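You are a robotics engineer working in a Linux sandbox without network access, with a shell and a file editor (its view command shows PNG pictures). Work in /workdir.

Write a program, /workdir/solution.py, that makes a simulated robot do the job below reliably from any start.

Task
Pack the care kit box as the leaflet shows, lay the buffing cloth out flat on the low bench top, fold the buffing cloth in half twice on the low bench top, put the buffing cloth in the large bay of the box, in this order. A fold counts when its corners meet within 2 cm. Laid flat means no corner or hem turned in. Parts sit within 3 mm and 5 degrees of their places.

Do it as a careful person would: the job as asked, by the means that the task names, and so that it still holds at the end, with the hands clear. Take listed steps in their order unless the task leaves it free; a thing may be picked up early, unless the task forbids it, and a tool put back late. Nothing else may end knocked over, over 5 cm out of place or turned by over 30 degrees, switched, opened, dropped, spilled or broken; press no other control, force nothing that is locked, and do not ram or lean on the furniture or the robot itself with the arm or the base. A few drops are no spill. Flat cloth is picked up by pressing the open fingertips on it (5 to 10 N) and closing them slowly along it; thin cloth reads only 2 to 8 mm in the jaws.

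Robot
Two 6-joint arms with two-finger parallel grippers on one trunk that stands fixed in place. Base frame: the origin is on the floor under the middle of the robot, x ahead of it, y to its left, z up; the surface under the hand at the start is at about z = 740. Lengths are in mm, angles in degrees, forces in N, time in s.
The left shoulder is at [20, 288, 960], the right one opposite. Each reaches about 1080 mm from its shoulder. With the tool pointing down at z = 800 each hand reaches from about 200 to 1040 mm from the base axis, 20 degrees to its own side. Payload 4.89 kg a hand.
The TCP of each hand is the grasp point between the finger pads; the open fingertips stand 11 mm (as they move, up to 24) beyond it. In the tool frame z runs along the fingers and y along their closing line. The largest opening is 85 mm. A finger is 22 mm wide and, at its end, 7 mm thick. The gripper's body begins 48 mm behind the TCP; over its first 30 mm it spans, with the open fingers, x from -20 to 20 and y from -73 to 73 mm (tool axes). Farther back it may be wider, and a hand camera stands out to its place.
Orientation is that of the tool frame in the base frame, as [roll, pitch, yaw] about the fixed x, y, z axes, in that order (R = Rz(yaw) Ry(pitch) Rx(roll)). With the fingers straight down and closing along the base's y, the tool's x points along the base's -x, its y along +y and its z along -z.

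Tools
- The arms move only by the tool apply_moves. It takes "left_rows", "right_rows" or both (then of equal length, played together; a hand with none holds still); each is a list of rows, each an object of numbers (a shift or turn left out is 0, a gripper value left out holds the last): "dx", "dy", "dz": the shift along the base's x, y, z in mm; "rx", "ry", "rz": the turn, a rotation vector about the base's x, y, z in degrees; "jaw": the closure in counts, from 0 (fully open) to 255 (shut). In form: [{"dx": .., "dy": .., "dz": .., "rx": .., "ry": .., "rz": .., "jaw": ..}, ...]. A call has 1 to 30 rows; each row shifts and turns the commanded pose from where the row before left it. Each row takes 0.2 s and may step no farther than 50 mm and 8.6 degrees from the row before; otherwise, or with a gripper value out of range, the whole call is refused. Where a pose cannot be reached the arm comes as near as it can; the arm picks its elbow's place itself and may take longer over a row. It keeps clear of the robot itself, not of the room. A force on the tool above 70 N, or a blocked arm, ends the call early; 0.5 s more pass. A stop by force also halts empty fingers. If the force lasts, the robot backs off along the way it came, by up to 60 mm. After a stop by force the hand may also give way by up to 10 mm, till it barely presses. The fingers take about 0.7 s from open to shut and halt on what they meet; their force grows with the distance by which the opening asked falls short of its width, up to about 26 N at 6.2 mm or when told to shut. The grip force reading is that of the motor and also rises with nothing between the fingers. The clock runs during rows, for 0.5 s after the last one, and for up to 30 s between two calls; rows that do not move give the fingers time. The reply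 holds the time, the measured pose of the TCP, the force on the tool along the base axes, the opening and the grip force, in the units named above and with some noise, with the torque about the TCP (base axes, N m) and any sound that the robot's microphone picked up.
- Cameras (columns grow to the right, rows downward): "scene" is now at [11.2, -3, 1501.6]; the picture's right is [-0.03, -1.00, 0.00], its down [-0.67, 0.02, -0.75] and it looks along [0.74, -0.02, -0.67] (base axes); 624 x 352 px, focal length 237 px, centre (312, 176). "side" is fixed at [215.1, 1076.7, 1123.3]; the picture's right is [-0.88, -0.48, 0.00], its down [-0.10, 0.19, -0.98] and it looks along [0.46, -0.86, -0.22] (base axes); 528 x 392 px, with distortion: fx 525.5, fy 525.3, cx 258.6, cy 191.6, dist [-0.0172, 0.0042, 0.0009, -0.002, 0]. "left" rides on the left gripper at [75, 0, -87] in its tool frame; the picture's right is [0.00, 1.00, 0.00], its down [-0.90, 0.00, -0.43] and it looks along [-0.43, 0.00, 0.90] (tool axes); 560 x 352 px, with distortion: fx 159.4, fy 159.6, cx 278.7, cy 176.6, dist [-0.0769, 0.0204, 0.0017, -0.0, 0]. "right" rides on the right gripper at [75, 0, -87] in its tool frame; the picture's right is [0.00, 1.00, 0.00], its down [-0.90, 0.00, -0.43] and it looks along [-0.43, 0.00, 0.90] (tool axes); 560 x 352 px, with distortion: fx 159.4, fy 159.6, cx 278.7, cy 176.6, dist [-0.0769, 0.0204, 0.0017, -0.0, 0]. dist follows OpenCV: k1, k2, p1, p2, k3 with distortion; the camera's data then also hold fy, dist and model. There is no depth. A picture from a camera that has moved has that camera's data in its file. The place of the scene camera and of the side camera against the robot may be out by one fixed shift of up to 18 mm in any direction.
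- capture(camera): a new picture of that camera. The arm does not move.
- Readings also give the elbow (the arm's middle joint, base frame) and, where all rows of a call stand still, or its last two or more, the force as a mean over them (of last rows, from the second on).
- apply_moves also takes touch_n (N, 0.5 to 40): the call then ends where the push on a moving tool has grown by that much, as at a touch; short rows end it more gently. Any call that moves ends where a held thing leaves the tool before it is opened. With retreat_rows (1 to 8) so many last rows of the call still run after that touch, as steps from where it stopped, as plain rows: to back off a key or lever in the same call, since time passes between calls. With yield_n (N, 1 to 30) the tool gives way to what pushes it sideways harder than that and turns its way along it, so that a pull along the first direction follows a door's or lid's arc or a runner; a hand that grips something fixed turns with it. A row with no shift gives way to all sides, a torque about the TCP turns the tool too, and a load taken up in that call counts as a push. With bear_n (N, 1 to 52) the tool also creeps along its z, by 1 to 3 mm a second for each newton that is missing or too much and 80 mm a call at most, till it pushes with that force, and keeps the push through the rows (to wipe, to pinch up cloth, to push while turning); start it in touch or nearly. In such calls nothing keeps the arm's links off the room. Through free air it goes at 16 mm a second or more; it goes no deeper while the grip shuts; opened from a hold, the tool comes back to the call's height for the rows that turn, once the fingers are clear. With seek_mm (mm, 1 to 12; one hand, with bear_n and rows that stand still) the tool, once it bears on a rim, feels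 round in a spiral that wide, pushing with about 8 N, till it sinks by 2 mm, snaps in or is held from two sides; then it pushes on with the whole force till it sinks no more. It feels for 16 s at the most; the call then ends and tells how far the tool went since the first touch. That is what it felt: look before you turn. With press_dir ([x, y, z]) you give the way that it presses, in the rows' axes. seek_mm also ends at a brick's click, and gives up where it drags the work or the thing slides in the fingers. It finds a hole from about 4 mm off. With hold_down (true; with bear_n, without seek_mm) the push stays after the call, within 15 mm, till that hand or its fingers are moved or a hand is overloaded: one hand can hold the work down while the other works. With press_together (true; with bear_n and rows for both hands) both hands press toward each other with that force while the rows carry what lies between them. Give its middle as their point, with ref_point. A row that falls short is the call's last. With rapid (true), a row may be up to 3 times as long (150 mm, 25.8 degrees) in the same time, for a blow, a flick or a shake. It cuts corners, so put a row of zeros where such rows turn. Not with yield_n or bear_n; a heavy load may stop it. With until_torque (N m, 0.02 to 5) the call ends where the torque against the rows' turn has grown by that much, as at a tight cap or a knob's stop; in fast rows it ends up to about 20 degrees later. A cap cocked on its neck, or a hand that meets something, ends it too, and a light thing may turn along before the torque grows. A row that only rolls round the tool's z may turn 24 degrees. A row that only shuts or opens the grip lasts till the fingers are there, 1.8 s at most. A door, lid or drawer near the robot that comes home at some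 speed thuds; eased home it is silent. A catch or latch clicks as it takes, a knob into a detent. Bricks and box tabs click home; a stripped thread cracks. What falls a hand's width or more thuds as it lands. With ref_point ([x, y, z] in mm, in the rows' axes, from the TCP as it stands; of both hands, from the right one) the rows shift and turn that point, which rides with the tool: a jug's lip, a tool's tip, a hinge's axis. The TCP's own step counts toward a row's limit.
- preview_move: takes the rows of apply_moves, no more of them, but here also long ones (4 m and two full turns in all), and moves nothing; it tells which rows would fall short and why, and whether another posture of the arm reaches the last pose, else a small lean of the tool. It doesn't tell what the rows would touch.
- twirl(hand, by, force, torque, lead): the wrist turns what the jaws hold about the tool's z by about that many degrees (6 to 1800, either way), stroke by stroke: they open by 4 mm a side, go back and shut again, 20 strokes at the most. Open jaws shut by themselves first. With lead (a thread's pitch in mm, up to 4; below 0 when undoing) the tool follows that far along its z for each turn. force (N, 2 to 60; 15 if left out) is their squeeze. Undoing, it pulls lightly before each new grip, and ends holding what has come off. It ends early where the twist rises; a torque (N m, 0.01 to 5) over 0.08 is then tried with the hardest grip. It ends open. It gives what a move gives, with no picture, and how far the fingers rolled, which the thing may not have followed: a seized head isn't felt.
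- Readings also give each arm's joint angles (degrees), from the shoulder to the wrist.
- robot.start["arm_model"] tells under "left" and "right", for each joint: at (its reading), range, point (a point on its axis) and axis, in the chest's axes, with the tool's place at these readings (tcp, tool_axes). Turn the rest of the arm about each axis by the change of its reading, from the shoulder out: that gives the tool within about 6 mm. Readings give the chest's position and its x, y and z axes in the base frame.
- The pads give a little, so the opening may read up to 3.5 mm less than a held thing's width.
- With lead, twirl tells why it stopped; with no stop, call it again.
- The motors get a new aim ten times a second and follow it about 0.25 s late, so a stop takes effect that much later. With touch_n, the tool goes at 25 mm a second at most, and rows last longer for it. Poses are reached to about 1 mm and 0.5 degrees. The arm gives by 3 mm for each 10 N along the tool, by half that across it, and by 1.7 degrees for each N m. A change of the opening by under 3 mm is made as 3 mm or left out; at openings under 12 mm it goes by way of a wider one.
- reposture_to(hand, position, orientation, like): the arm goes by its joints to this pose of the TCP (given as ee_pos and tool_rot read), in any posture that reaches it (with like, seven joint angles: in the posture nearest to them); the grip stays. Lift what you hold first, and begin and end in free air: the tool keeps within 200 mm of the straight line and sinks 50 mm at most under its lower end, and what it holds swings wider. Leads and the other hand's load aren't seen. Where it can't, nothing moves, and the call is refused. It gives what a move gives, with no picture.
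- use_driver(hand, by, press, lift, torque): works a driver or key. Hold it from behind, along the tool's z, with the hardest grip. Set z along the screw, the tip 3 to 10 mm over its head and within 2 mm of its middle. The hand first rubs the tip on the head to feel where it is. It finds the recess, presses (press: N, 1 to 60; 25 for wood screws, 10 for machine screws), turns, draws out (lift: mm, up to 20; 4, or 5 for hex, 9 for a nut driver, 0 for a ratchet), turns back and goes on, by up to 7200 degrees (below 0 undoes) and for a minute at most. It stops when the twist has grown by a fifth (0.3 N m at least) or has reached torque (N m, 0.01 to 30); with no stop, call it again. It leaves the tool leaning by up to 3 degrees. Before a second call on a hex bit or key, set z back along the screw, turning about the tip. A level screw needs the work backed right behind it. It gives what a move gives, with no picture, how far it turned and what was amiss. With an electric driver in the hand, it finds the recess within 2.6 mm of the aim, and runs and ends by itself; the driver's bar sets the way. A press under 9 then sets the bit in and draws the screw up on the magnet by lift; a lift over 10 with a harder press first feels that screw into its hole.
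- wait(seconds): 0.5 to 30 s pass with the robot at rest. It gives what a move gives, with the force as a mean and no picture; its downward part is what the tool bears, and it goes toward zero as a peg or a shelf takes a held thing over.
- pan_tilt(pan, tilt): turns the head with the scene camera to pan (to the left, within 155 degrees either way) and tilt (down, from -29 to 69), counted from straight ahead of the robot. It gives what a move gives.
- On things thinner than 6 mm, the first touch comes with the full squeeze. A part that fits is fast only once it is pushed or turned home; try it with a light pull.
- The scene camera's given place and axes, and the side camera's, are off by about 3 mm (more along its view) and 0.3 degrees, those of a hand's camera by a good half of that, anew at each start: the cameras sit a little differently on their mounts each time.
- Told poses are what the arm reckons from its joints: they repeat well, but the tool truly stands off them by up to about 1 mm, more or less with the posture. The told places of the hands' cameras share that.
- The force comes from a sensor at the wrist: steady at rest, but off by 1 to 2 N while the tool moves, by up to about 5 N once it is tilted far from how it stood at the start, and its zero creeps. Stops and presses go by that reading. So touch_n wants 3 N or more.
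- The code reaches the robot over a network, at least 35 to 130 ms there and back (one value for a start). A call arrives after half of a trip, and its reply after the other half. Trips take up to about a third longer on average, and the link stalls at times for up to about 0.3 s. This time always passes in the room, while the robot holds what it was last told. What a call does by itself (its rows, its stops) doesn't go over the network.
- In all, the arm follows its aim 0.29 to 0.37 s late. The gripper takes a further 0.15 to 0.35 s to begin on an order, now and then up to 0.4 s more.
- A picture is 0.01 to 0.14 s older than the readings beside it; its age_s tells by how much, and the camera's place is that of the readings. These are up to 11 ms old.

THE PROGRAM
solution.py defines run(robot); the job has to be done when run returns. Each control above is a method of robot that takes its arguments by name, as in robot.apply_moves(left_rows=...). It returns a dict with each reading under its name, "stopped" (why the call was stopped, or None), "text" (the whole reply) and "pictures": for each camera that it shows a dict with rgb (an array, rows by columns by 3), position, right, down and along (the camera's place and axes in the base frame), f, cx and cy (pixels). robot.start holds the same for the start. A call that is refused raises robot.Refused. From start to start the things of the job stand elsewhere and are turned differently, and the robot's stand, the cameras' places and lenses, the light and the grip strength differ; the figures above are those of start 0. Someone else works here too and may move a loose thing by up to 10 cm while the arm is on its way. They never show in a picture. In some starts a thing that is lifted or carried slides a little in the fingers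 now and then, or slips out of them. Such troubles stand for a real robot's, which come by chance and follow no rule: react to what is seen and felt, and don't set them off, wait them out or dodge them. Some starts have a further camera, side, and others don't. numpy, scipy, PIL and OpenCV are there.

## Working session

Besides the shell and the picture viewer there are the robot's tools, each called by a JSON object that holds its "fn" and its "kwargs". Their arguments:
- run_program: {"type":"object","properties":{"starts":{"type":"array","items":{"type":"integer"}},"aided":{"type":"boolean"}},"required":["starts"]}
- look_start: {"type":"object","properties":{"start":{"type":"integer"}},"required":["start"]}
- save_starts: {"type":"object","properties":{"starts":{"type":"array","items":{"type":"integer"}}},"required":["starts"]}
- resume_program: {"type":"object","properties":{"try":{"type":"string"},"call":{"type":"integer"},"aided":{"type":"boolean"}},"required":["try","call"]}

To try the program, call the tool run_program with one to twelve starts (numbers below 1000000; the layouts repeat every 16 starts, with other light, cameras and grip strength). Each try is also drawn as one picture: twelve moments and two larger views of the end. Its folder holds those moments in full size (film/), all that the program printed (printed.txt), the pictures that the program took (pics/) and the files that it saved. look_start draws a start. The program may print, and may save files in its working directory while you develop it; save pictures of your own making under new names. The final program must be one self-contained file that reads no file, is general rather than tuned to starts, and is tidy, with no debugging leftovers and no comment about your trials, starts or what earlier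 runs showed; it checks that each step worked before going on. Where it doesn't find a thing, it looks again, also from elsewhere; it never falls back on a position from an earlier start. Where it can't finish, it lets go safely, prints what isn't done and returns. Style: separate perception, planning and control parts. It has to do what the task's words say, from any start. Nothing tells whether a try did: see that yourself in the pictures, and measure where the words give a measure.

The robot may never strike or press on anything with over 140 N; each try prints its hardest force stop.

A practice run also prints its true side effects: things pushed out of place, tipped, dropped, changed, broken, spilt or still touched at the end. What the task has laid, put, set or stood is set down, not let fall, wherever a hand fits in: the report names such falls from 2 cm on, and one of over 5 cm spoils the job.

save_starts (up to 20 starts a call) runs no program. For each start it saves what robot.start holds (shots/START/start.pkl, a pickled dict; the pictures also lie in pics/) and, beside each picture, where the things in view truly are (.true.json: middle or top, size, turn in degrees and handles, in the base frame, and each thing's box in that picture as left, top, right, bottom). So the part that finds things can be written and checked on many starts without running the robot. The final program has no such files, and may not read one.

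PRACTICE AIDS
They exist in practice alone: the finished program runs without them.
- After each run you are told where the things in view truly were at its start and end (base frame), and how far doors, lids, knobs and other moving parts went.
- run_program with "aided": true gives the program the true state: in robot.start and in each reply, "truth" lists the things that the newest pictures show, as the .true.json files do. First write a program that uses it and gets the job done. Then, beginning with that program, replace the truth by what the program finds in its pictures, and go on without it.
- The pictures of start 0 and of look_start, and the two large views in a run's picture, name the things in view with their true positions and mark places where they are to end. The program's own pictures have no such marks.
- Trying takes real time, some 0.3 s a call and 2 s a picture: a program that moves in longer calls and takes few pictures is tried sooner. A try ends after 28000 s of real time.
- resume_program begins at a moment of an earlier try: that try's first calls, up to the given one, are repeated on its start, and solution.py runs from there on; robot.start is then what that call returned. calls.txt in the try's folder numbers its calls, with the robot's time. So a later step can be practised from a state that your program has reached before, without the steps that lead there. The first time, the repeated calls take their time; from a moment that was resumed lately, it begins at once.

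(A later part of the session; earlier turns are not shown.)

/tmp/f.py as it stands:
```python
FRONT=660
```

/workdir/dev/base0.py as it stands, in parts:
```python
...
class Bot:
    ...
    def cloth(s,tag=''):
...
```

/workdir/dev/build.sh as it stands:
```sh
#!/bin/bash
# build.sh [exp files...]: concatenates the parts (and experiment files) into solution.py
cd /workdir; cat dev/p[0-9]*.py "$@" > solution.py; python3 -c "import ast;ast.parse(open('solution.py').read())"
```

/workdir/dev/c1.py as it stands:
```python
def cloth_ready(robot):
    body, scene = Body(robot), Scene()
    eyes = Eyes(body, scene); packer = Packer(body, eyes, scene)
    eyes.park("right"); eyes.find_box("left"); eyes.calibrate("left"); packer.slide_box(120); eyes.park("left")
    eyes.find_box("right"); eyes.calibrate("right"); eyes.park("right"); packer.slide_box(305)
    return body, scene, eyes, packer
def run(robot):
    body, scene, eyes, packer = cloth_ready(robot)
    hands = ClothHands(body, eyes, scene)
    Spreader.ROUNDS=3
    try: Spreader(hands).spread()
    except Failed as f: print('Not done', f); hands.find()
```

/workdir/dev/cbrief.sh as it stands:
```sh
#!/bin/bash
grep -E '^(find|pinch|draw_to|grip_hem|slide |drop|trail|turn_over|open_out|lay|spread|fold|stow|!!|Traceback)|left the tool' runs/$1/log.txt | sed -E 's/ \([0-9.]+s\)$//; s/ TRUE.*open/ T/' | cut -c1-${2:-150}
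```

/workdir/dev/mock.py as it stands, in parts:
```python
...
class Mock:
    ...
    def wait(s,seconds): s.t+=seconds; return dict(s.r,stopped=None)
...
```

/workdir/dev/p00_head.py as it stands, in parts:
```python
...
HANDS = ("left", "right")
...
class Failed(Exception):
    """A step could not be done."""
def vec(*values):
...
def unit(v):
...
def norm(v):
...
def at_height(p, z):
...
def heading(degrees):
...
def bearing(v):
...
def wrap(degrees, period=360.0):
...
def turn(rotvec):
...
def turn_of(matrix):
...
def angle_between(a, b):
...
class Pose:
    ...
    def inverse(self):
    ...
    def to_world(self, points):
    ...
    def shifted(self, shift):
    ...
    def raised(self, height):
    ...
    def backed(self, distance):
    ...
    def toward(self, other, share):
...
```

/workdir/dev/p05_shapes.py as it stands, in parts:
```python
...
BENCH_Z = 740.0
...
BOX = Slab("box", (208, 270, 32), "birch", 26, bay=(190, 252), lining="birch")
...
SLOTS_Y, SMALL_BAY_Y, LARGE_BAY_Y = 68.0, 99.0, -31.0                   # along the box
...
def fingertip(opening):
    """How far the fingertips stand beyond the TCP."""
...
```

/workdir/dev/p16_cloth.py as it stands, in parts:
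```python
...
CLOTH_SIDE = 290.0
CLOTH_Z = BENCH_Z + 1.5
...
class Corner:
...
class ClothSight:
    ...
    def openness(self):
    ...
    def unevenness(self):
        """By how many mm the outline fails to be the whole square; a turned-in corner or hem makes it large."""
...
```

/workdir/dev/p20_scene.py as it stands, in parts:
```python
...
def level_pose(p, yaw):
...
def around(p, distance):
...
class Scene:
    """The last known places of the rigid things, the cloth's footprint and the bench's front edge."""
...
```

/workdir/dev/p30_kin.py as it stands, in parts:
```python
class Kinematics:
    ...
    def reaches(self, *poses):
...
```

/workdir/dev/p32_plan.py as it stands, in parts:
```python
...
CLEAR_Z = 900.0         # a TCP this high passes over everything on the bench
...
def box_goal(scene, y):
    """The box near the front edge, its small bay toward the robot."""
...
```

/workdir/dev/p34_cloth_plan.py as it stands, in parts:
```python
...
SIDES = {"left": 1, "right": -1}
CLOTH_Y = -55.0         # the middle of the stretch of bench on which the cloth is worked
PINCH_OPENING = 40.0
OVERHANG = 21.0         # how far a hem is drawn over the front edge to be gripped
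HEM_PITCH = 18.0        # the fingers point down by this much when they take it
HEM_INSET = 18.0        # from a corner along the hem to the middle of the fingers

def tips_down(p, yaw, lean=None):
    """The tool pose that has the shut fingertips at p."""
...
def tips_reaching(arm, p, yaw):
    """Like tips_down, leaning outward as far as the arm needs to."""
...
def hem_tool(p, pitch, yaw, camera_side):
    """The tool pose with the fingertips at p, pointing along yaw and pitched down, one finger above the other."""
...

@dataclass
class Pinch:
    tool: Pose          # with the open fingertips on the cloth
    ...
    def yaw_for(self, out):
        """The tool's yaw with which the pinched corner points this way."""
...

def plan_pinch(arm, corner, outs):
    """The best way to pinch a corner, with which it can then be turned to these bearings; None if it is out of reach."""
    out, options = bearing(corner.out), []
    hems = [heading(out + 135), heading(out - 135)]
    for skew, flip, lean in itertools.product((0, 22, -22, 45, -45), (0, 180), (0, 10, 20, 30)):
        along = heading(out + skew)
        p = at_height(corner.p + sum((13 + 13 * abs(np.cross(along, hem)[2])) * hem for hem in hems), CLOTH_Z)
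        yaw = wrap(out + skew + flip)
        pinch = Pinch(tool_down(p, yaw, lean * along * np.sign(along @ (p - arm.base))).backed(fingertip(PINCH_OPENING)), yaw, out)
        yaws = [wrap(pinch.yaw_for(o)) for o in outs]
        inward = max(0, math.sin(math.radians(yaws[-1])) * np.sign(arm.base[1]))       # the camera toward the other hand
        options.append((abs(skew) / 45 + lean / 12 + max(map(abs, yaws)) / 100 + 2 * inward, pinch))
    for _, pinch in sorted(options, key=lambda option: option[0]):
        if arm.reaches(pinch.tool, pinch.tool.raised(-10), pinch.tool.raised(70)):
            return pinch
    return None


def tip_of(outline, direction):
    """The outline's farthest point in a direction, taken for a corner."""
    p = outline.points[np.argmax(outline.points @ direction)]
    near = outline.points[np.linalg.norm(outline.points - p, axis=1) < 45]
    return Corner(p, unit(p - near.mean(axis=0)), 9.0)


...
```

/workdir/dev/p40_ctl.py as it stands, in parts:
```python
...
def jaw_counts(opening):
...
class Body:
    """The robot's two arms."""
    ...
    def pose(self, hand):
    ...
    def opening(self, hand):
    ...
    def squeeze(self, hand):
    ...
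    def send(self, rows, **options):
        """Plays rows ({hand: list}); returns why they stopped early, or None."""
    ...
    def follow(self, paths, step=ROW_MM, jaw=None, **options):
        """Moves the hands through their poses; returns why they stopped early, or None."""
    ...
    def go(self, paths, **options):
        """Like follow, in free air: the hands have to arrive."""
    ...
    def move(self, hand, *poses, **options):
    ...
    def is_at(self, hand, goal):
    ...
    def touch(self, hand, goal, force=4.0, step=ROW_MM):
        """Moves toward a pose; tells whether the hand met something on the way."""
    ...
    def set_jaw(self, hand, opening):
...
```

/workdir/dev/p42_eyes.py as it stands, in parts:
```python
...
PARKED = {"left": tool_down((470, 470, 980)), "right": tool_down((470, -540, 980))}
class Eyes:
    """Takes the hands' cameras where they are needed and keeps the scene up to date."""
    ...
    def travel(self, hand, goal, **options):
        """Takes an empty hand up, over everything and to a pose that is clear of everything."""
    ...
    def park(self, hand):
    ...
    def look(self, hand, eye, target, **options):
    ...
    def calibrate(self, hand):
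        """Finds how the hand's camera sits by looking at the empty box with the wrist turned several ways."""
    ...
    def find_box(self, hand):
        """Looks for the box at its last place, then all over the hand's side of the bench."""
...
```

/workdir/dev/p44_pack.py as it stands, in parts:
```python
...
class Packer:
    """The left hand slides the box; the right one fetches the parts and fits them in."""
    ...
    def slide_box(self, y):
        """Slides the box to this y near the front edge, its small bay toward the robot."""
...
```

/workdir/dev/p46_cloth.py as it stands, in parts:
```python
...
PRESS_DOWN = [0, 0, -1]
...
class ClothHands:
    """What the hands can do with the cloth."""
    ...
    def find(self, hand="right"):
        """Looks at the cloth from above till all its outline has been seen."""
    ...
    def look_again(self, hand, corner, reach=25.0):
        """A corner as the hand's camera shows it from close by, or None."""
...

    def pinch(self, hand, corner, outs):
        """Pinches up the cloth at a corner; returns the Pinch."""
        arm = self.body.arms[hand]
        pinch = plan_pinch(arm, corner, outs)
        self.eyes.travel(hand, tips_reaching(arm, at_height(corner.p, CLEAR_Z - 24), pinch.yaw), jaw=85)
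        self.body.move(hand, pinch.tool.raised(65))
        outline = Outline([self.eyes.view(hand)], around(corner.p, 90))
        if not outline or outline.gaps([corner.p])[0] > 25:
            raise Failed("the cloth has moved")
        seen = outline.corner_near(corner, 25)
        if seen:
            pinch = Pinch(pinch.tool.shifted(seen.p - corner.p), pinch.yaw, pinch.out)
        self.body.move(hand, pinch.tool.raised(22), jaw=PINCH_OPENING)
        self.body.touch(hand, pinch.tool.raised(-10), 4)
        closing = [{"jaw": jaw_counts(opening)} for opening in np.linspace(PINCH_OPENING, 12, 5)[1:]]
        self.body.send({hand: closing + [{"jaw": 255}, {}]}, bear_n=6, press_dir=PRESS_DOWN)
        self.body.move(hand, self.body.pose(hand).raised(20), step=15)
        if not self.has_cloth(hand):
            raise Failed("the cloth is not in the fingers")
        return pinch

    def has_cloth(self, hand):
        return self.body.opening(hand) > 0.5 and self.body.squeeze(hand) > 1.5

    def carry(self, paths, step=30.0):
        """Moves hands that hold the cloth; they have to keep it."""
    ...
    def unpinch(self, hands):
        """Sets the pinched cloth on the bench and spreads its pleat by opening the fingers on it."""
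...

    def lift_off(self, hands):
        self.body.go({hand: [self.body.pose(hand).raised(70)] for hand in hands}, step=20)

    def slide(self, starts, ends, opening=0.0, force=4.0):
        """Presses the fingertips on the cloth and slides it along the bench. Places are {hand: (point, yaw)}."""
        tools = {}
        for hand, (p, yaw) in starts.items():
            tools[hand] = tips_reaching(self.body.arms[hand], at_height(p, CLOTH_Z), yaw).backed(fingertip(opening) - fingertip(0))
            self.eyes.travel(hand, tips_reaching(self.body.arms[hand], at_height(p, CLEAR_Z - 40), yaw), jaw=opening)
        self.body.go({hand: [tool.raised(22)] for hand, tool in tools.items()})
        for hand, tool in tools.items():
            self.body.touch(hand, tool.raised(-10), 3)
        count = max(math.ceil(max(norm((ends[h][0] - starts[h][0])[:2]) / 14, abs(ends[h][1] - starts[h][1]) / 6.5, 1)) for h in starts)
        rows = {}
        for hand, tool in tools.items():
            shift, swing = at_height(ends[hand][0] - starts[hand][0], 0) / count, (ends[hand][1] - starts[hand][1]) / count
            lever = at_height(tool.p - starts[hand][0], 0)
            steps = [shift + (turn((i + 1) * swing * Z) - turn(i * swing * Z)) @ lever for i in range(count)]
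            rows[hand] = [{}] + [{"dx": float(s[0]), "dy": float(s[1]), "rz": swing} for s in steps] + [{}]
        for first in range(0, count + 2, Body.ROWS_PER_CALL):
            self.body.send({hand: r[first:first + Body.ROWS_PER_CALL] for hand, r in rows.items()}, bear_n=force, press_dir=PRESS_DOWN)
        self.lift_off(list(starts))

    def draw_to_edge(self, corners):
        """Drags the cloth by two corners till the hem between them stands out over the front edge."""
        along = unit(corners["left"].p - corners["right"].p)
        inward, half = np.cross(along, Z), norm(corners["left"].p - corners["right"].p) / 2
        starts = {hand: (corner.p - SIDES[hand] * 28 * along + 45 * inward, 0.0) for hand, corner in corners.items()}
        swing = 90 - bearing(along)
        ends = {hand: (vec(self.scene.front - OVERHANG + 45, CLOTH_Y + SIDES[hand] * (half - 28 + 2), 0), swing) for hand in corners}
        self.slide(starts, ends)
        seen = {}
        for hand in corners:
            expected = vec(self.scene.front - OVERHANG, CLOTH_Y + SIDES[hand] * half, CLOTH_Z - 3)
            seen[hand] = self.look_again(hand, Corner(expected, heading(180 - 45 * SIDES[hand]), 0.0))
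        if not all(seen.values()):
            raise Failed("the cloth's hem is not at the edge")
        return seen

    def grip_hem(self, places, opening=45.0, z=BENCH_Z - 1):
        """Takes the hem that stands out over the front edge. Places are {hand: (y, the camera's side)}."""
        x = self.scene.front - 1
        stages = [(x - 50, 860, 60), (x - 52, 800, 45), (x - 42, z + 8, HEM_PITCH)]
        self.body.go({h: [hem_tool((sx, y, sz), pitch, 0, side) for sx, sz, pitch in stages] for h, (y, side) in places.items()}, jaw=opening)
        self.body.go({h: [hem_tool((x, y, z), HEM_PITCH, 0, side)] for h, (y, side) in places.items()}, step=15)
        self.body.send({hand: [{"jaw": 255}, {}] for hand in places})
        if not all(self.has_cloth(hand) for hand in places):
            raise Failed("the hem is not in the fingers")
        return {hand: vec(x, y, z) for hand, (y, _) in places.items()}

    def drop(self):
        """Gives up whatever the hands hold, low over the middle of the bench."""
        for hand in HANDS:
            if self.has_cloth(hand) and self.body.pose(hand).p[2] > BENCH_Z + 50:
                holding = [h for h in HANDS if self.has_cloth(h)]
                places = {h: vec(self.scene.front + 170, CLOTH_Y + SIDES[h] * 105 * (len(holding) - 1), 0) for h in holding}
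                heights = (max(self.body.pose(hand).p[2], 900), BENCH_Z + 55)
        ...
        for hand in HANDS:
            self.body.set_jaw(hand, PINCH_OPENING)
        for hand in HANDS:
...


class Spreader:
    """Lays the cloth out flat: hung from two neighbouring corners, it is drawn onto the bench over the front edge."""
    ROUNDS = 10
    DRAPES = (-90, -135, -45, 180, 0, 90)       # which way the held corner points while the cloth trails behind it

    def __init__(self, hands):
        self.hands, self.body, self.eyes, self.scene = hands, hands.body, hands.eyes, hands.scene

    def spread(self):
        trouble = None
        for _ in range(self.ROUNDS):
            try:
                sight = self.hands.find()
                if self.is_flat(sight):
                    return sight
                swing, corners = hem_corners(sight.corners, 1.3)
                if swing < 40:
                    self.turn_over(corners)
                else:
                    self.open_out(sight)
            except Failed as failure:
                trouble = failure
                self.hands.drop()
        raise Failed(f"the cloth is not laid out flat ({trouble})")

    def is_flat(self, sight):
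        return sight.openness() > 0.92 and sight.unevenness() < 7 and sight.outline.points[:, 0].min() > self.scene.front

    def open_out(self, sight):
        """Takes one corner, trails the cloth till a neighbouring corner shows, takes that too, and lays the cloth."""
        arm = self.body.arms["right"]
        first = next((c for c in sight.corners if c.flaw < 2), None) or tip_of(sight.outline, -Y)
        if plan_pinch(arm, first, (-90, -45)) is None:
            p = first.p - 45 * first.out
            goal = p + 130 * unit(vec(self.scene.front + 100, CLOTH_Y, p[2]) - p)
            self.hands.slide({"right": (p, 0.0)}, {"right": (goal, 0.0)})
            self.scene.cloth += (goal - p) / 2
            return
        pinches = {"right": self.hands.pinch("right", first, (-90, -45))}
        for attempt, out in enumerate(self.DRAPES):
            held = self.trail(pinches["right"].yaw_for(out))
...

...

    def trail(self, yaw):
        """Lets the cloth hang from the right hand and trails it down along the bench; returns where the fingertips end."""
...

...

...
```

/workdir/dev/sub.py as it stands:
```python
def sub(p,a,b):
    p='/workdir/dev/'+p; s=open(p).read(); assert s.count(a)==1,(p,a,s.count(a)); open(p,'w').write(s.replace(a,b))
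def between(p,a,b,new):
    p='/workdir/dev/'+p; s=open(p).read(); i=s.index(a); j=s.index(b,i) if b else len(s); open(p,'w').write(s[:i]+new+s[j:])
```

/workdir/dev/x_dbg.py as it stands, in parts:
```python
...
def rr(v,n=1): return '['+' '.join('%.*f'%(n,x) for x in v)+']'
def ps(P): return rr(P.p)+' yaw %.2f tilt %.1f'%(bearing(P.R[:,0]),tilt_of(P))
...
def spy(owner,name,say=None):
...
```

```bash
cd /workdir/dev
python3 - <<'E'
from sub import *
between('p34_cloth_plan.py','def tip_of(',None,'''def tip_of(points, direction):
    """The farthest of an outline's points in a direction, taken for a corner."""
    p = points[np.argmax(points @ direction)]
    return Corner(p, unit(p - points[np.linalg.norm(points - p, axis=1) < 45].mean(axis=0)), 9.0)


def second_hold(outline, held):
    """Where to take cloth that trails from a held corner: at a neighbouring corner if one shows, else where the
    hem comes out of the far fold, so that the greater part hangs on one side. A short trail is taken at its end."""
    points = outline.points[outline.sure]
    reach = np.linalg.norm((points - held)[:, :2], axis=1)
    end = points[reach.argmax()]
    axis = unit(at_height(end - held, 0))
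    for corner in outline.corners():
        beside = np.cross(corner.p - held, axis)[2] > 25 and 200 < norm(corner.p - held) < 300
        if corner.flaw < 1.3 and (beside or reach.max() < 310 and norm(corner.p - end) < 15):
            return corner
    if reach.max() < 280:
        return tip_of(points, axis)
    return tip_of(points[reach > 205], heading(bearing(axis) - 68))


def hem_corners(corners, flaw):
    """Two true corners at the ends of the edge that best faces the robot, as {hand: Corner}; or None."""
    pairs = []
    for left, right in itertools.permutations([c for c in corners if c.flaw < flaw], 2):
        along = left.p - right.p
        facing = bearing(along) + 90
        skew = max(abs(wrap(bearing(left.out) - facing + 45)), abs(wrap(bearing(right.out) - facing - 45)))
        if abs(norm(along) - CLOTH_SIDE + 5) < 20 and skew < 25 and abs(wrap(facing - 180)) < 120:
            pairs.append((abs(wrap(facing - 180)), {"left": left, "right": right}))
    return min(pairs, key=lambda pair: pair[0])[1] if pairs else None


def slide_paths(arms, start, goal, presses, front):
    """Tool poses that slide the cloth from one level pose to another. Presses are {hand: (point in that frame, yaw)}."""
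    count = 1 + int(norm(turn_of(goal.R @ start.R.T)) / 15)
    paths = {hand: [] for hand in presses}
    for share in np.linspace(0, 1, count + 1):
        frame = start.toward(goal, share)
        nearest = min(frame.to_world(point)[0] for point, _ in presses.values())
        frame = frame.shifted(max(front + 22 - nearest, 0) * (0 < share < 1) * X)
        for hand, (point, yaw) in presses.items():
            paths[hand].append(tips_reaching(arms[hand], at_height(frame.to_world(point), CLOTH_Z), yaw + bearing(frame.R[:, 0])))
    return paths


def sheet_frame(corners):
    """The pose of a rectangle's middle, its x from the edge of the first and last corner across it; and its size."""
    across, along = corners[1] + corners[2] - corners[0] - corners[3], corners[2] + corners[3] - corners[0] - corners[1]
    return level_pose(corners.mean(axis=0), bearing(across + np.cross(along, Z))), vec(norm(across), norm(along)) / 2


@dataclass
class HemGrip:
    tip: np.ndarray
    corner: Corner      # the nearest corner, as it lay
    side: int           # where that is, along y

    def landing(self, target, yaw):
        """Where the fingertips end, so that the held corner falls on the target."""
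        depth, aside, _ = self.tip - self.corner.p
        return target + turn(yaw * Z) @ vec(-depth - FOLD_SPRING, aside, 0)
''')
sub('p34_cloth_plan.py','HEM_INSET = 18.0','FOLD_SPRING = 8.0       # a hem that is let go falls this much farther than it stood in the fingers\nHEM_INSET = 18.0')
between('p46_cloth.py','    def slide(self','    def draw_to_edge','''    def slide(self, start, goal, presses, opening=0.0, force=4.0):
        """Presses the fingertips on the cloth and slides it along the bench (see slide_paths)."""
        paths = slide_paths(self.body.arms, start, goal, presses, self.scene.front)
        for hand, path in paths.items():
            path[:] = [tool.backed(fingertip(opening) - fingertip(0)) for tool in path]
            above = at_height(path[0].to_world(fingertip(opening) * Z), CLEAR_Z - 40)
            self.eyes.travel(hand, tips_reaching(self.body.arms[hand], above, presses[hand][1] + bearing(start.R[:, 0])), jaw=opening)
        self.body.go({hand: [path[0].raised(25)] for hand, path in paths.items()})
        for hand, path in paths.items():
            self.body.touch(hand, path[0].raised(-10), 3)
            path[:] = [tool.raised(self.body.aims[hand].p[2] - path[0].p[2]) for tool in path]
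        self.body.follow(paths, step=14, bear_n=force, press_dir=PRESS_DOWN)
        self.lift_off(list(paths))
        self.scene.cloth = (goal @ start.inverse()).to_world(self.scene.cloth)

''')
between('p46_cloth.py','    def draw_to_edge','    def grip_hem','''    def draw_to_edge(self, corners):
        """Drags the cloth by two corners till the hem between them stands out over the front edge; returns them there."""
        along = corners["left"].p - corners["right"].p
        hem, half = level_pose((corners["left"].p + corners["right"].p) / 2, bearing(along) - 90), norm(along) / 2
        goal = level_pose((self.scene.front - OVERHANG, CLOTH_Y, CLOTH_Z), 0)
        self.slide(hem, goal, {hand: (vec(45, SIDES[hand] * (half - 28), 0), 0.0) for hand in HANDS})
        return {hand: self.corner_at_edge(hand, goal.to_world(SIDES[hand] * half * Y), SIDES[hand]) for hand in HANDS}

    def corner_at_edge(self, hand, expected, side):
        corner = self.look_again(hand, Corner(at_height(expected, CLOTH_Z - 4), heading(180 - 45 * side), 0.0))
        if corner is None or not 11 < self.scene.front - corner.p[0] < 34:
            raise Failed("the cloth's hem is not at the edge")
        return corner

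''')
between('p46_cloth.py','    def drop(self)','class Spreader','''    def trail(self, hand, yaw):
        """Lets the cloth hang from one hand and trails it down along the bench; returns where the fingertips end."""
        arm, now, x = self.body.arms[hand], self.body.pose(hand), self.scene.front + 140
        start, tips = bearing(-now.R[:, 0]), now.to_world(fingertip(0) * Z)
        way = lambda along, z: vec(x, CLOTH_Y - 25 + SIDES[hand] * along, z)
        stages = [(at_height(tips, max(tips[2], 860)), start), (way(30, 1130), start), (way(-120, 1140), yaw), (way(-170, 1135), yaw),
                  (way(-110, 1080), yaw), (way(170, BENCH_Z + 55), yaw), (way(195, BENCH_Z + 35), yaw)]
        self.carry({hand: [tips_reaching(arm, p, yaw) for p, yaw in stages]})
        self.scene.cloth = way(0, BENCH_Z)[None]
        return stages[-1][0]

    def drop(self):
        """Sets down what the hands hold, opens them and draws them back."""
        holding = [hand for hand in HANDS if self.has_cloth(hand)]
        for hand in HANDS:
            now = self.body.pose(hand)
            if hand not in holding[-1:]:
                self.body.set_jaw(hand, PINCH_OPENING)
                self.body.follow({hand: [now.backed(40), Pose(at_height(now.backed(40).p, max(now.p[2], CLEAR_Z)), now.R)]})
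                self.body.follow({hand: [PARKED[hand]]})
            else:
                holding = [hand]
        for hand in holding:
            with contextlib.suppress(Failed):
                if self.body.pose(hand).p[2] > BENCH_Z + 75:
                    self.trail(hand, 0.0)
            self.unpinch([hand])


''')
between('p46_cloth.py','class Spreader',None,'''class Spreader:
    """Lays the cloth out flat: hung from both hands, it is drawn onto the bench over the front edge."""
    ROUNDS = 10

    def __init__(self, hands):
        self.hands, self.body, self.eyes, self.scene = hands, hands.body, hands.eyes, hands.scene

    def spread(self):
        """Returns the near corners of the flat cloth."""
        trouble = None
        for _ in range(self.ROUNDS):
            try:
                sight = self.hands.find()
                corners = hem_corners(sight.corners, 1.3)
                if corners and self.is_flat(sight):
                    return corners
                if corners and sight.openness() > 0.6:
                    self.turn_over(corners)
                else:
                    self.open_out(sight)
            except Failed as failure:
                trouble = failure
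                self.hands.drop()
        raise Failed(f"the cloth is not laid out flat ({trouble})")

    def is_flat(self, sight):
        return sight.openness() > 0.92 and sight.unevenness() < 7 and sight.outline.points[:, 0].min() > self.scene.front

    def open_out(self, sight):
        """Takes one corner, trails the cloth from it, takes a second hold, and lays the cloth."""
        first = next((c for c in sight.corners if c.flaw < 2), None) or tip_of(sight.outline.points, -Y)
        if plan_pinch(self.body.arms["right"], first, -90) is None:
            start = level_pose(first.p - 45 * first.out, 0)
            goal = start.shifted(130 * unit(vec(self.scene.front + 100, CLOTH_Y, start.p[2]) - start.p))
            self.hands.slide(start, goal, {"right": (np.zeros(3), 0.0)})
            return
        right = self.hands.pinch("right", first, -90)
        held = self.hands.trail("right", right.yaw_for(-90))
        middle = at_height(held + 250 * Y, BENCH_Z)
        outline = Outline([self.eyes.look("left", at_height(middle, 1040), middle, yaws=(0, 30, -30))], around(middle, 220))
        if not outline:
            raise Failed("the trailing cloth is out of sight")
        second = second_hold(outline, held)
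        swing = 90 - bearing(second.p - held)
        left = self.hands.pinch("left", second, bearing(second.out) + swing)
        yaws = {"left": left.yaw + swing, "right": right.yaw_for(swing - 80)}
        self.lay(lambda hand, p, _: tips_reaching(self.body.arms[hand], p, yaws[hand]), CLOTH_Y - 25, 100, 25, stretch=80)
        self.hands.unpinch(HANDS)

    def turn_over(self, corners):
        """Takes the cloth by a hem and lays it anew, so that the other corners hang out and pass over the edge."""
        corners = self.hands.draw_to_edge(corners)
        tips = self.hands.grip_hem({h: (c.p[1] - SIDES[h] * HEM_INSET, SIDES[h]) for h, c in corners.items()})
        rise = ((0, 16, HEM_PITCH), (30, 60, 35))
        self.hands.carry({h: [hem_tool(tips[h] + vec(dx, 0, dz), pitch, 0, SIDES[h]) for dx, dz, pitch in rise] for h in HANDS}, step=20)
        self.lay(lambda hand, p, pitch: hem_tool(p, pitch, 0, SIDES[hand]), CLOTH_Y, (tips["left"][1] - tips["right"][1]) / 2 - 1, OVERHANG)
        self.hands.let_fall(HANDS)

    def lay(self, tool_at, y, half, depth, stretch=0.0):
        """Lets the cloth hang from both hands, which hold it depth from its hem, and draws it onto the bench."""
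        front = self.scene.front
        both = lambda *stages: {h: [tool_at(h, vec(front + x, y + SIDES[h] * half, z), pitch) for x, z, pitch in stages] for h in HANDS}
        self.hands.carry(both((110, 900, 60), (60, 1045, 75)))
        if stretch:
            self.body.follow({hand: [self.body.aims[hand].shifted(SIDES[hand] * stretch * Y)] for hand in HANDS}, step=5, touch_n=3)
            half = norm(np.subtract(*(self.body.pose(hand).to_world(fingertip(0) * Z) for hand in HANDS))) / 2 - 5
        end = CLOTH_SIDE - depth + 14
        self.hands.carry(both((-30, 1040, 75), (-30, 900, 75), (70, 800, 78), (end - 50, 770, 78), (end, 750, 78)))
        self.scene.cloth = vec(front + 160, CLOTH_Y, BENCH_Z)[None]


class Folder:
    """Folds the flat cloth twice, each time by a hem that stands out over the front edge, and lays it in the box."""
    ARC = ((0.0, 755, HEM_PITCH), (0.16, 790, 30), (0.45, 850, 55), (0.63, 845, 70), (0.93, 772, 84))     # share, z, pitch

    def __init__(self, hands):
        self.hands, self.body, self.eyes, self.scene = hands, hands.body, hands.eyes, hands.scene

    def fold_over(self, corners, sides, inset):
        """Grips the hem beside these corners ({hand: Corner}) and lays each on the corner across from it."""
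        tips = self.hands.grip_hem({h: (c.p[1] - sides[h] * inset, sides[h]) for h, c in corners.items()})
        grips = {h: HemGrip(tips[h], corners[h], sides[h]) for h in corners}
        targets = {h: Corner(at_height(c.p + CLOTH_SIDE * X, CLOTH_Z + 1), heading(45 * sides[h]), 0.0) for h, c in corners.items()}

        def tool(hand, share, z, pitch):
            p = tips[hand] + share * (grips[hand].landing(targets[hand].p, 0) - tips[hand])
            return reachable_hem_tool(self.body.arms[hand], at_height(p, z), pitch, sides[hand])
        self.hands.carry({h: [tool(h, *stage) for stage in self.ARC] for h in corners}, step=20)
        for hand in corners:
            targets[hand] = self.hands.look_again(hand, targets[hand], 35) or targets[hand]
        self.hands.carry({h: [tool(h, 1.0, 751, 86)] for h in corners}, step=10)
        self.hands.let_fall(list(corners))

    def measure(self, hand, middle, size):
        """The pose of the folded cloth, which has to be a rectangle of about this size (along x and y)."""
        self.eyes.park("left" if hand == "right" else "right")
        views = [self.eyes.look(hand, at_height(middle + side * 30 * Y, 1000), middle, yaws=(0, 15, -15)) for side in (-1, 1)]
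        outline = Outline(views, around(middle, 260), CLOTH_Z + 3)
        if not outline:
            raise Failed("the folded cloth is out of sight")
        frame, seen = sheet_frame(outline.sheet())
        self.scene.cloth = frame.p[None]
        if np.abs(seen - size).max() > 14:
            raise Failed("a fold's corners don't meet")
        return frame, seen

    def fold_twice(self, corners):
        """From the flat cloth's near corners to the pose and size of the packet, whose last fold is nearest."""
        front, half = self.scene.front, CLOTH_SIDE / 2
        self.fold_over(self.hands.draw_to_edge(corners), SIDES, HEM_INSET)
        strip, size = self.measure("right", vec(front - OVERHANG + 1.5 * half, CLOTH_Y, BENCH_Z), (half, CLOTH_SIDE))
        goal = level_pose((front - OVERHANG + size[1] / 2, CLOTH_Y - 40, strip.p[2]), -90)
        self.hands.slide(strip, goal, {"right": (vec(0, -30, 0), 0.0)}, opening=85, force=5)
        near = goal.to_world((size[0] / 2, -size[1] / 2, 0))
        self.eyes.travel("right", tips_down(near + vec(45, 28, 75), 0))
        self.fold_over({"right": self.hands.corner_at_edge("right", near, -1)}, {"right": -1}, 34)
        return self.measure("left", goal.p + half / 2 * X, (half, half))

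    def stow(self, packet, size):
        """Takes the packet by the middle of its last fold and lays it in the large bay, drawing it in over the rim."""
        goal = level_pose((self.scene.front - OVERHANG + size[0] / 2, 0, packet.p[2]), 0)
        self.eyes.find_box("left")
        self.hands.slide(packet, goal, {"left": (np.zeros(3), 0.0)}, opening=85, force=5)
        tip = self.hands.grip_hem({"left": (0.0, 1)}, opening=50, z=BENCH_Z + 1)["left"]
        rise = ((0, 16, HEM_PITCH), (20, 70, 40), (60, 190, 60))
        box = self.scene.places[BOX]
        floor, yaw = box.to_world((0, LARGE_BAY_Y, BOX.half[2] - BOX.depth)), bearing(-box.R[:, 0])
        over = lambda along, z, pitch: hem_tool(floor + along * heading(yaw) + z * Z, pitch, yaw, 1)
        self.hands.carry({"left": [hem_tool(tip + vec(dx, 0, dz), pitch, 0, 1) for dx, dz, pitch in rise] + [over(190, 195, 60), over(130, 195, 60)]}, step=25)
        lay = ((135, 158, 60), (94, 135, 60), (30, 108, 60), (-10, 85, 60), (-38, 52, 65), (-55, 14, 70))
        self.hands.carry({"left": [over(*stage) for stage in lay]}, step=15)
        self.body.send({"left": [{"jaw": jaw_counts(31)}, {}, {}]})
        self.body.move("left", self.body.pose("left").backed(60), step=15)
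        self.eyes.look("left", at_height(floor, 1000), floor)
''')
sub('p46_cloth.py','    def lift_off(','''    def let_fall(self, hands):
        """Lets go of a hem that the hands hold just over the bench."""
        self.body.send({hand: [{"jaw": jaw_counts(51)}, {}, {}] for hand in hands})
        self.lift_off(hands)

    def lift_off(''')
sub('p46_cloth.py','self.body.opening(hand) > 0.5 and self.body.squeeze(hand) > 1.5','0.15 < self.body.opening(hand) < 12 and self.body.squeeze(hand) > 1')
sub('p46_cloth.py','def pinch(self, hand, corner, outs):\n        """Pinches up the cloth at a corner; returns the Pinch."""','def pinch(self, hand, corner, later):\n        """Pinches up the cloth at a corner that is later to point along this bearing; returns the Pinch."""')
sub('p46_cloth.py','''        pinch = plan_pinch(arm, corner, outs)
''','''        pinch = plan_pinch(arm, corner, later)
        if pinch is None:
            raise Failed("the cloth is out of reach")
''')
sub('p34_cloth_plan.py','def plan_pinch(arm, corner, outs):\n    """The best way to pinch a corner, with which it can then be turned to these bearings; None if it is out of reach."""','def plan_pinch(arm, corner, later):\n    """The best way to pinch a corner that is later to point along this bearing; None if it is out of reach."""')
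between('p34_cloth_plan.py','        yaws = [wrap(pinch','    for _, pinch in sorted','''        then = wrap(pinch.yaw_for(later))
        inward = max(0, math.sin(math.radians(then)) * np.sign(arm.base[1]))       # the camera toward the other hand
        options.append((abs(skew) / 45 + lean / 12 + (then / 90) ** 2 + 2 * inward, pinch))
''')
sub('p34_cloth_plan.py','@dataclass\nclass Pinch:','''def reachable_hem_tool(arm, p, pitch, camera_side):
    """Like hem_tool, pointing ahead and pitched less if the arm needs that."""
    tools = [hem_tool(p, pitch - less, 0, camera_side) for less in (0, 4, 8, 12, 16, 24)]
    return next((tool for tool in tools if arm.reaches(tool.shifted(5 * X))), tools[0])


@dataclass
class Pinch:''')
sub('p46_cloth.py','self.lay(lambda hand, p, pitch: hem_tool(p, pitch, 0, SIDES[hand]), CLOTH_Y, (tips["left"][1] - tips["right"][1]) / 2 - 1, OVERHANG)','''half = (tips["left"][1] - tips["right"][1]) / 2 - 1
        self.lay(lambda hand, p, pitch: reachable_hem_tool(self.body.arms[hand], p, pitch, SIDES[hand]), CLOTH_Y, half, OVERHANG)''')
sub('p46_cloth.py','(end - 50, 770, 78), (end, 750, 78)','(end - 50, 770, 82), (end, 750, 86)')
E
cat > m1.py <<'E'
def run(robot):
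    global Outline
    body, scene = Body(robot), Scene(); scene.front=FRONT
    eyes = Eyes(body, scene); hands = ClothHands(body, eyes, scene); sp=Spreader(hands); fo=Folder(hands)
    eyes.find_box=lambda h:None; scene.places[BOX]=box_goal(scene,305)
    class O:
        sure=np.ones(200,bool)
        def __init__(s,*a): s.points=vec(FRONT+140,-80,741.5)+np.array([heading(a)*vec(70,195,0) for a in np.linspace(0,360,200)])
        def gaps(s,p): return [0]
        def corner_near(s,c,r): return c
        def corners(s): return []
        def sheet(s): return SH.pop(0)
    Outline=O
    rect=lambda x,y,a,b:np.array([[x-a,y-b,744],[x+a,y-b,744],[x+a,y+b,744],[x-a,y+b,744.]])
    SH=[rect(FRONT+197,-55,72,145),rect(FRONT+197,-95,72,72)]
    for p,o in ((vec(938,-119,741.5),76),(vec(1030,-59,741.5),70),(vec(FRONT+70,-140,741.5),180),(vec(FRONT+270,70,741.5),50),(vec(FRONT+270,-200,741.5),-50)):
        eyes.park('left'); eyes.park('right')
        class S: corners=[Corner(p,heading(o),.5)]
        scene.cloth=p[None].copy(); print(p,robot.n); sp.open_out(S)
    for sw in (0,-30,90,-90,115,-115):
        F=level_pose((FRONT+170,-55,741.5),sw); print('turn',sw,robot.n)
        C={'left':Corner(F.to_world((-145,145,0)),heading(135+sw),0),'right':Corner(F.to_world((-145,-145,0)),heading(225+sw),0)}
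        sp.turn_over(C)
    F=level_pose((FRONT+170,-55,741.5),0);C={'left':Corner(F.to_world((-145,145,0)),heading(135),0),'right':Corner(F.to_world((-145,-145,0)),heading(225),0)}
    print('fold',robot.n); p=fo.fold_twice(C); print('stow',robot.n); fo.stow(*p)
    for h in HANDS:
        body.move(h,tips_down((FRONT,0,1000),0),jaw=0); print('drop',robot.n); hands.drop()
E
cd ..; for F in 610 660; do echo "FRONT=$F" > /tmp/f.py; dev/build.sh /tmp/f.py dev/m1.py; python3 dev/mock.py 0 2>&1 | tail -32; done
```

```text
[ 938.  -119.   741.5] 2
[1030.   -59.   741.5] 27
[ 680.  -140.   741.5] 52
[880.   70.  741.5] 76
[ 880.  -200.   741.5] 101
turn 0 123
turn -30 138
turn 90 153
turn -90 168
turn 115 183
turn -115 199
fold 215
stow 248
UNREACHABLE call 257 left [801. 187. 962.] [ 0.   -0.5  -0.87]
ROLL JUMP left 258
UNREACHABLE call 258 left [801. 261. 886.] [-0.   -0.5  -0.87]
drop 262
drop 271
mock ok: calls 279 time 674
[ 938.  -119.   741.5] 2
[1030.   -59.   741.5] 27
[ 730.  -140.   741.5] 52
[930.   70.  741.5] 76
[ 930.  -200.   741.5] 101
turn 0 123
turn -30 138
turn 90 153
turn -90 168
turn 115 183
turn -115 199
fold 215
stow 248
UNREACHABLE call 257 left [851. 187. 962.] [ 0.   -0.5  -0.87]
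ROLL JUMP left 258
UNREACHABLE call 258 left [851. 261. 886.] [ 0.   -0.5  -0.87]
drop 262
drop 271
mock ok: calls 279 time 677
```

```bash
cd /workdir/dev; python3 - <<'E'
from sub import *
sub('p46_cloth.py','{"left": (0.0, 1)}','{"left": (0.0, -1)}')
sub('p46_cloth.py','z * Z, pitch, yaw, 1)','z * Z, pitch, yaw, -1)')
sub('p46_cloth.py','hem_tool(tip + vec(dx, 0, dz), pitch, 0, 1)','hem_tool(tip + vec(dx, 0, dz), pitch, 0, -1)')
E
cat > x_clog.py <<'E'
# cloth logging (development only)
def tc():
    t=CTX['truth'].get('buffing cloth'); return 'TRUE '+' '.join(rr(c,0) for c in t['own_corners'])+' top %.0f open %.2f'%(t['top_z'],t['lies_open']) if t else ''
def gaps():
    t=CTX['truth'].get('buffing cloth')
    if not t: return ''
    c=np.array(t['own_corners']); return 'GAPS '+rr(sorted(norm(c[i]-c[j]) for i,j in itertools.combinations(range(4),2)),0)
cs=lambda c:'%s %.0f f%.1f'%(rr(c.p[:2],0),bearing(c.out),c.flaw) if c else 'None'
spy(ClothHands,'find',lambda r,*a:'open %.2f uneven %.1f '%(r.openness(),r.unevenness())+' | '.join(map(cs,r.corners[:4]))+' '+tc())
spy(ClothHands,'pinch',lambda r,s,h,c,o:'%s %s yaw %.0f lean %.0f o%.1f/%.0f %s'%(h,cs(c),r.yaw,angle_between(r.tool.R[:,2],-Z),s.body.opening(h),s.body.squeeze(h),tc()))
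spy(ClothHands,'look_again',lambda r,s,h,c,*a:'%s exp %s seen %s %s'%(h,cs(c),cs(r),tc()))
spy(ClothHands,'grip_hem',lambda r,s,*a,**k:' '.join('o%.1f/%.0f'%(s.body.opening(h),s.body.squeeze(h)) for h in r))
spy(ClothHands,'slide'); spy(ClothHands,'drop'); spy(ClothHands,'trail',lambda r,s,h,y:'%s yaw %.0f'%(h,y)); spy(Spreader,'turn_over',lambda r,s,c:'t=%.0f'%s.body.reading['time_s']); spy(Spreader,'open_out',lambda r,s,c:'t=%.0f'%s.body.reading['time_s'])
spy(Spreader,'lay',lambda r,s,*a,**k:'apart %.0f'%norm(np.subtract(*(s.body.pose(h).to_world(24*Z) for h in HANDS)))); spy(Spreader,'spread',lambda r,s:'FLAT t=%.0f'%s.body.reading['time_s'])
spy(Folder,'measure',lambda r,s,*a:'%s size %s %s %s'%(ps(r[0]),rr(r[1]),gaps(),tc())); spy(Folder,'stow',lambda r,s,*a:'t=%.0f %s %s'%(s.body.reading['time_s'],gaps(),tc())); spy(Folder,'fold_over')
E
sed -i 's/|draw_to|/|look_again|measure|/' cbrief.sh
cat > c1.py <<'E'
def cloth_ready(robot):
    if 'arm_model' not in robot.start:
        d=pickle.load(open('/workdir/shots/0/start.pkl','rb')); robot.start={**d,**robot.wait(seconds=.5)}
        for k in ('chest position','chest axes'): robot.start[k]=d[k]
    body, scene = Body(robot), Scene()
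    eyes = Eyes(body, scene); packer = Packer(body, eyes, scene)
    eyes.park("right"); eyes.find_box("left"); eyes.calibrate("left"); packer.slide_box(305); eyes.park("left")
    eyes.mounts['right']=None
    return body, scene, eyes, packer
def cloth_ready2(robot):
    body, scene = Body(robot), Scene()
    eyes = Eyes(body, scene); packer = Packer(body, eyes, scene)
    eyes.park("right"); eyes.find_box("left"); eyes.calibrate("left"); packer.slide_box(120); eyes.park("left")
    eyes.find_box("right"); eyes.calibrate("right"); eyes.park("right"); packer.slide_box(305)
    return body, scene, eyes, packer
def run(robot):
    body, scene, eyes, packer = (cloth_ready2 if 'arm_model' in robot.start else cloth_ready)(robot)
    hands = ClothHands(body, eyes, scene)
    Spreader.ROUNDS=5
    try:
        corners=Spreader(hands).spread(); f=Folder(hands); f.stow(*f.fold_twice(corners))
    except Failed as f: print('Not done', f); hands.drop(); hands.find()
E
cd ..; for F in 610 660; do echo "FRONT=$F" > /tmp/f.py; dev/build.sh /tmp/f.py dev/m1.py; python3 dev/mock.py 0 2>&1 | tail -5; done; dev/build.sh dev/c1.py dev/x_dbg.py dev/x_clog.py; tail -3 runs/013_start0/calls.txt; grep CLOTH runs/013_start0/printed.txt | tail -1 | cut -c1-200
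```

```text
fold 215
stow 248
drop 262
drop 271
mock ok: calls 279 time 672
fold 215
stow 248
drop 262
drop 271
mock ok: calls 279 time 675
57 89.1 s apply_moves
58 89.2 s capture
59 90.3 s wait
 CLOTH [[658, 59, 741], [930, 41, 741], [943, -221, 741], [648, -223, 741]] top 758.0 open 0.96 {}
```

{"fn": "resume_program", "kwargs": {"try": "013_start0", "call": 59, "aided": true}}

```text
start 0: the program ran to its end; ended at 319 s after 132 calls; force stops 0; side effects: none; picture: runs/033_start0/film.png
truly, at the start (base frame, mm): care kit box middle [812.0, 246.0, 756.0], turned 163.0 degrees; box divider middle [658.0, -471.0, 762.0], turned -105.0 degrees; well rack middle [750.0, -535.0, 767.0], turned -90.0 degrees; board oil bottle middle [959.0, -512.0, 794.0], turned 79.0 degrees; beeswax tin middle [847.0, -463.0, 769.0], turned 2.0 degrees; wax applicator middle [919.0, -368.0, 754.0], turned 153.0 degrees; sanding cork middle [904.0, -493.0, 776.0], turned -40.0 degrees; buffing cloth middle [836.0, -201.0, 757.0], its own corners [[710.0, -202.0, 743.0], [812.0, -231.0, 741.0], [938.0, -119.0, 741.0], [830.0, -276.0, 741.0]], 27% lying open; low bench top top [1010.0, -200.0, 740.0], turned -90.0 degrees; large bay of the box top [821.0, 276.0, 746.0], turned 163.0 degrees; care kit job board middle [805.0, -535.0, 750.0], turned -90.0 degrees
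truly, at the end (base frame, mm): care kit box middle [771.0, 305.0, 756.0], turned 90.0 degrees; box divider middle [658.0, -471.0, 762.0], turned -105.0 degrees; well rack middle [750.0, -535.0, 767.0], turned -90.0 degrees; board oil bottle middle [959.0, -512.0, 794.0], turned 79.0 degrees; beeswax tin middle [847.0, -463.0, 769.0], turned 2.0 degrees; wax applicator middle [919.0, -368.0, 754.0], turned 153.0 degrees; sanding cork middle [904.0, -493.0, 776.0], turned -40.0 degrees; buffing cloth middle [796.0, -86.0, 742.0], its own corners [[656.0, 42.0, 741.0], [929.0, 25.0, 741.0], [943.0, -225.0, 741.0], [648.0, -223.0, 741.0]], 90% lying open; low bench top top [1010.0, -200.0, 740.0], turned -90.0 degrees; large bay of the box top [802.0, 305.0, 746.0], turned 90.0 degrees
Not done the cloth is not laid out flat (the left hand did not get to its place)
```

```bash
cd /workdir; ls -d runs/03[3-9]*; dev/cbrief.sh 033_start0 200
```

```text
runs/033_start0
find open 0.89 uneven 17.5 [644 -222] -137 f0.3 | [939 -226] -43 f0.4 | [646 37] 131 f1.0 | [940 21] 27 f2.2 T 0.90
!! slide FAILED the left hand did not get to its place
!! turn_over FAILED the left hand did not get to its place
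drop 
find open 0.89 uneven 17.7 [644 -222] -138 f0.3 | [939 -221] -40 f0.3 | [647 36] 130 f1.1 | [939 22] 27 f2.1 T 0.90
!! slide FAILED the left hand did not get to its place
!! turn_over FAILED the left hand did not get to its place
drop 
find open 0.89 uneven 17.4 [644 -222] -138 f0.3 | [939 -225] -42 f0.5 | [647 36] 131 f1.2 | [940 21] 27 f2.1 T 0.90
!! slide FAILED the left hand did not get to its place
!! turn_over FAILED the left hand did not get to its place
drop 
find open 0.89 uneven 17.2 [644 -223] -137 f0.3 | [938 -222] -41 f0.4 | [647 36] 130 f1.2 | [938 22] 28 f2.3 T 0.90
!! slide FAILED the left hand did not get to its place
!! turn_over FAILED the left hand did not get to its place
drop 
find open 0.89 uneven 17.3 [645 -222] -137 f0.3 | [939 -222] -39 f0.3 | [647 36] 130 f1.1 | [940 21] 26 f1.9 T 0.90
!! slide FAILED the left hand did not get to its place
!! turn_over FAILED the left hand did not get to its place
drop 
!! spread FAILED the cloth is not laid out flat (the left hand did not get to its place)
drop 
find open 0.89 uneven 17.3 [645 -222] -137 f0.3 | [939 -222] -40 f0.4 | [647 37] 130 f1.1 | [938 22] 29 f2.1 T 0.90
```

```bash
cd /workdir; grep -B8 -m1 '^!! slide' runs/033_start0/log.txt | cut -c1-260; python3 dev/cshow.py a 1 033_start0:20:30
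```

```text
   view 50 right [811 -225 1075]
   . 51 183.1 r[876.1 -121.6 987.9] o85.1/0 F[-0.5 -0.5 -0.4]  
   view 52 right [811 -85 1075]
   . 53 185.1 r[721.1 -59.6 987.8] o85.1/0 F[0.6 -0.1 -0.3]  
   view 54 right [656 -23 1075]
find open 0.89 uneven 17.5 [644 -222] -137 f0.3 | [939 -226] -43 f0.4 | [646 37] 131 f1.0 | [940 21] 27 f2.2 TRUE [656 42 741] [929 25 741] [943 -225 741] [648 -223 741] top 757 open 0.90 (0.8s)
   . 55 189.0 l[613.9 10.0 911.4] o0.0/19 F[-3.0 4.9 1.4]   left hand out of reach, approached as far as the arm can: row 12 (row 12: the arm would meet the oth
   . 56 189.9 l[613.6 9.7 911.4] o0.0/19 F[-2.5 4.1 0.7]   left hand out of reach, approached as far as the arm can: row 1 (row 1: the arm would meet the other
!! slide FAILED the left hand did not get to its placeTraceback (most recent call last):
  File "/workdir/dev/cshow.py", line 22, in <module>
    save(sys.argv[1],ims,int(sys.argv[2]))
    ~~~~^^^^^^^^^^^^^^^^^^^^^^^^^^^^^^^^^^
  File "<string>", line 34, in save
ValueError: max() iterable argument is empty
```

View /workdir/runs/033_start0/film.png

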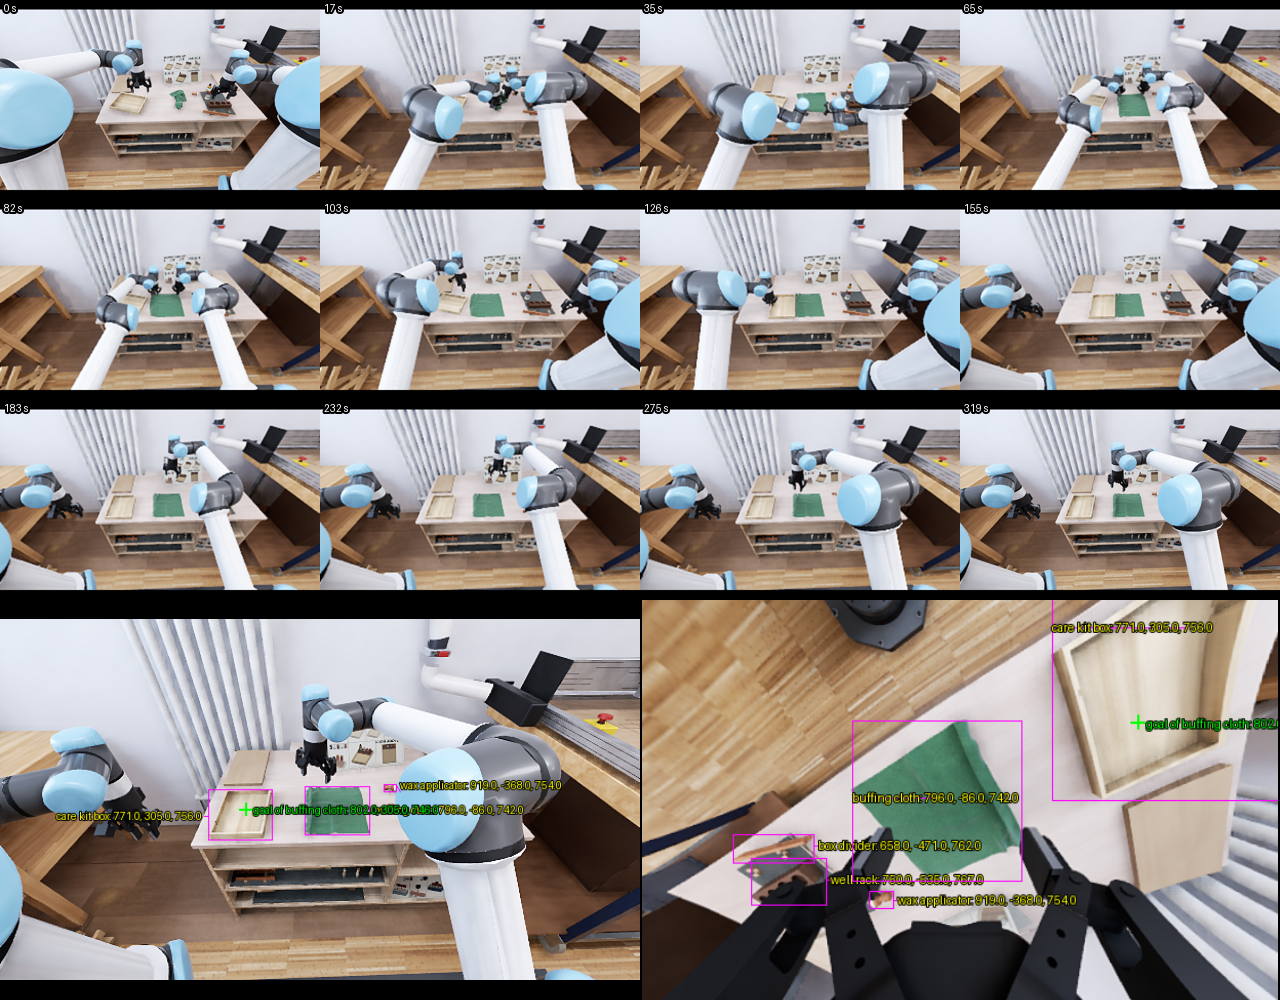

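```bash
cd /workdir/dev; python3 - <<'E'
from sub import *
sub('p46_cloth.py','''        for hand, path in paths.items():
            path[:] = [tool.backed(fingertip(opening) - fingertip(0)) for tool in path]
''','''        for hand in HANDS:
            if hand not in paths:
                self.eyes.park(hand)
        for hand in sorted(paths, key=lambda hand: self.body.is_at(hand, PARKED[hand])):
            path = paths[hand] = [tool.backed(fingertip(opening) - fingertip(0)) for tool in paths[hand]]
''')
between('c1.py','def cloth_ready(robot)','def cloth_ready2','''def cloth_ready(robot):
    body, scene = Body(robot), Scene()
    eyes = Eyes(body, scene); packer = Packer(body, eyes, scene)
    eyes.park("right"); eyes.find_box("left"); eyes.calibrate("left"); packer.slide_box(305); eyes.park("left")
    return body, scene, eyes, packer
''')
sub('c1.py',"'arm_model' in robot.start","robot.start['time_s']<1")
sub('c1.py',"    Spreader.ROUNDS=5\n","""    Spreader.ROUNDS=5; D=hands.drop; n=[0]
    def drop():
        n[0]+=1
        if n[0]>2: raise RuntimeError('too many failures')
        D()
    hands.drop=drop
""")
E
cd ..; for F in 610; do echo "FRONT=$F" > /tmp/f.py; dev/build.sh /tmp/f.py dev/m1.py; python3 dev/mock.py 0 2>&1 | tail -3; done; dev/build.sh dev/c1.py dev/x_dbg.py dev/x_clog.py
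```

```text
drop 262
drop 271
mock ok: calls 279 time 672
```

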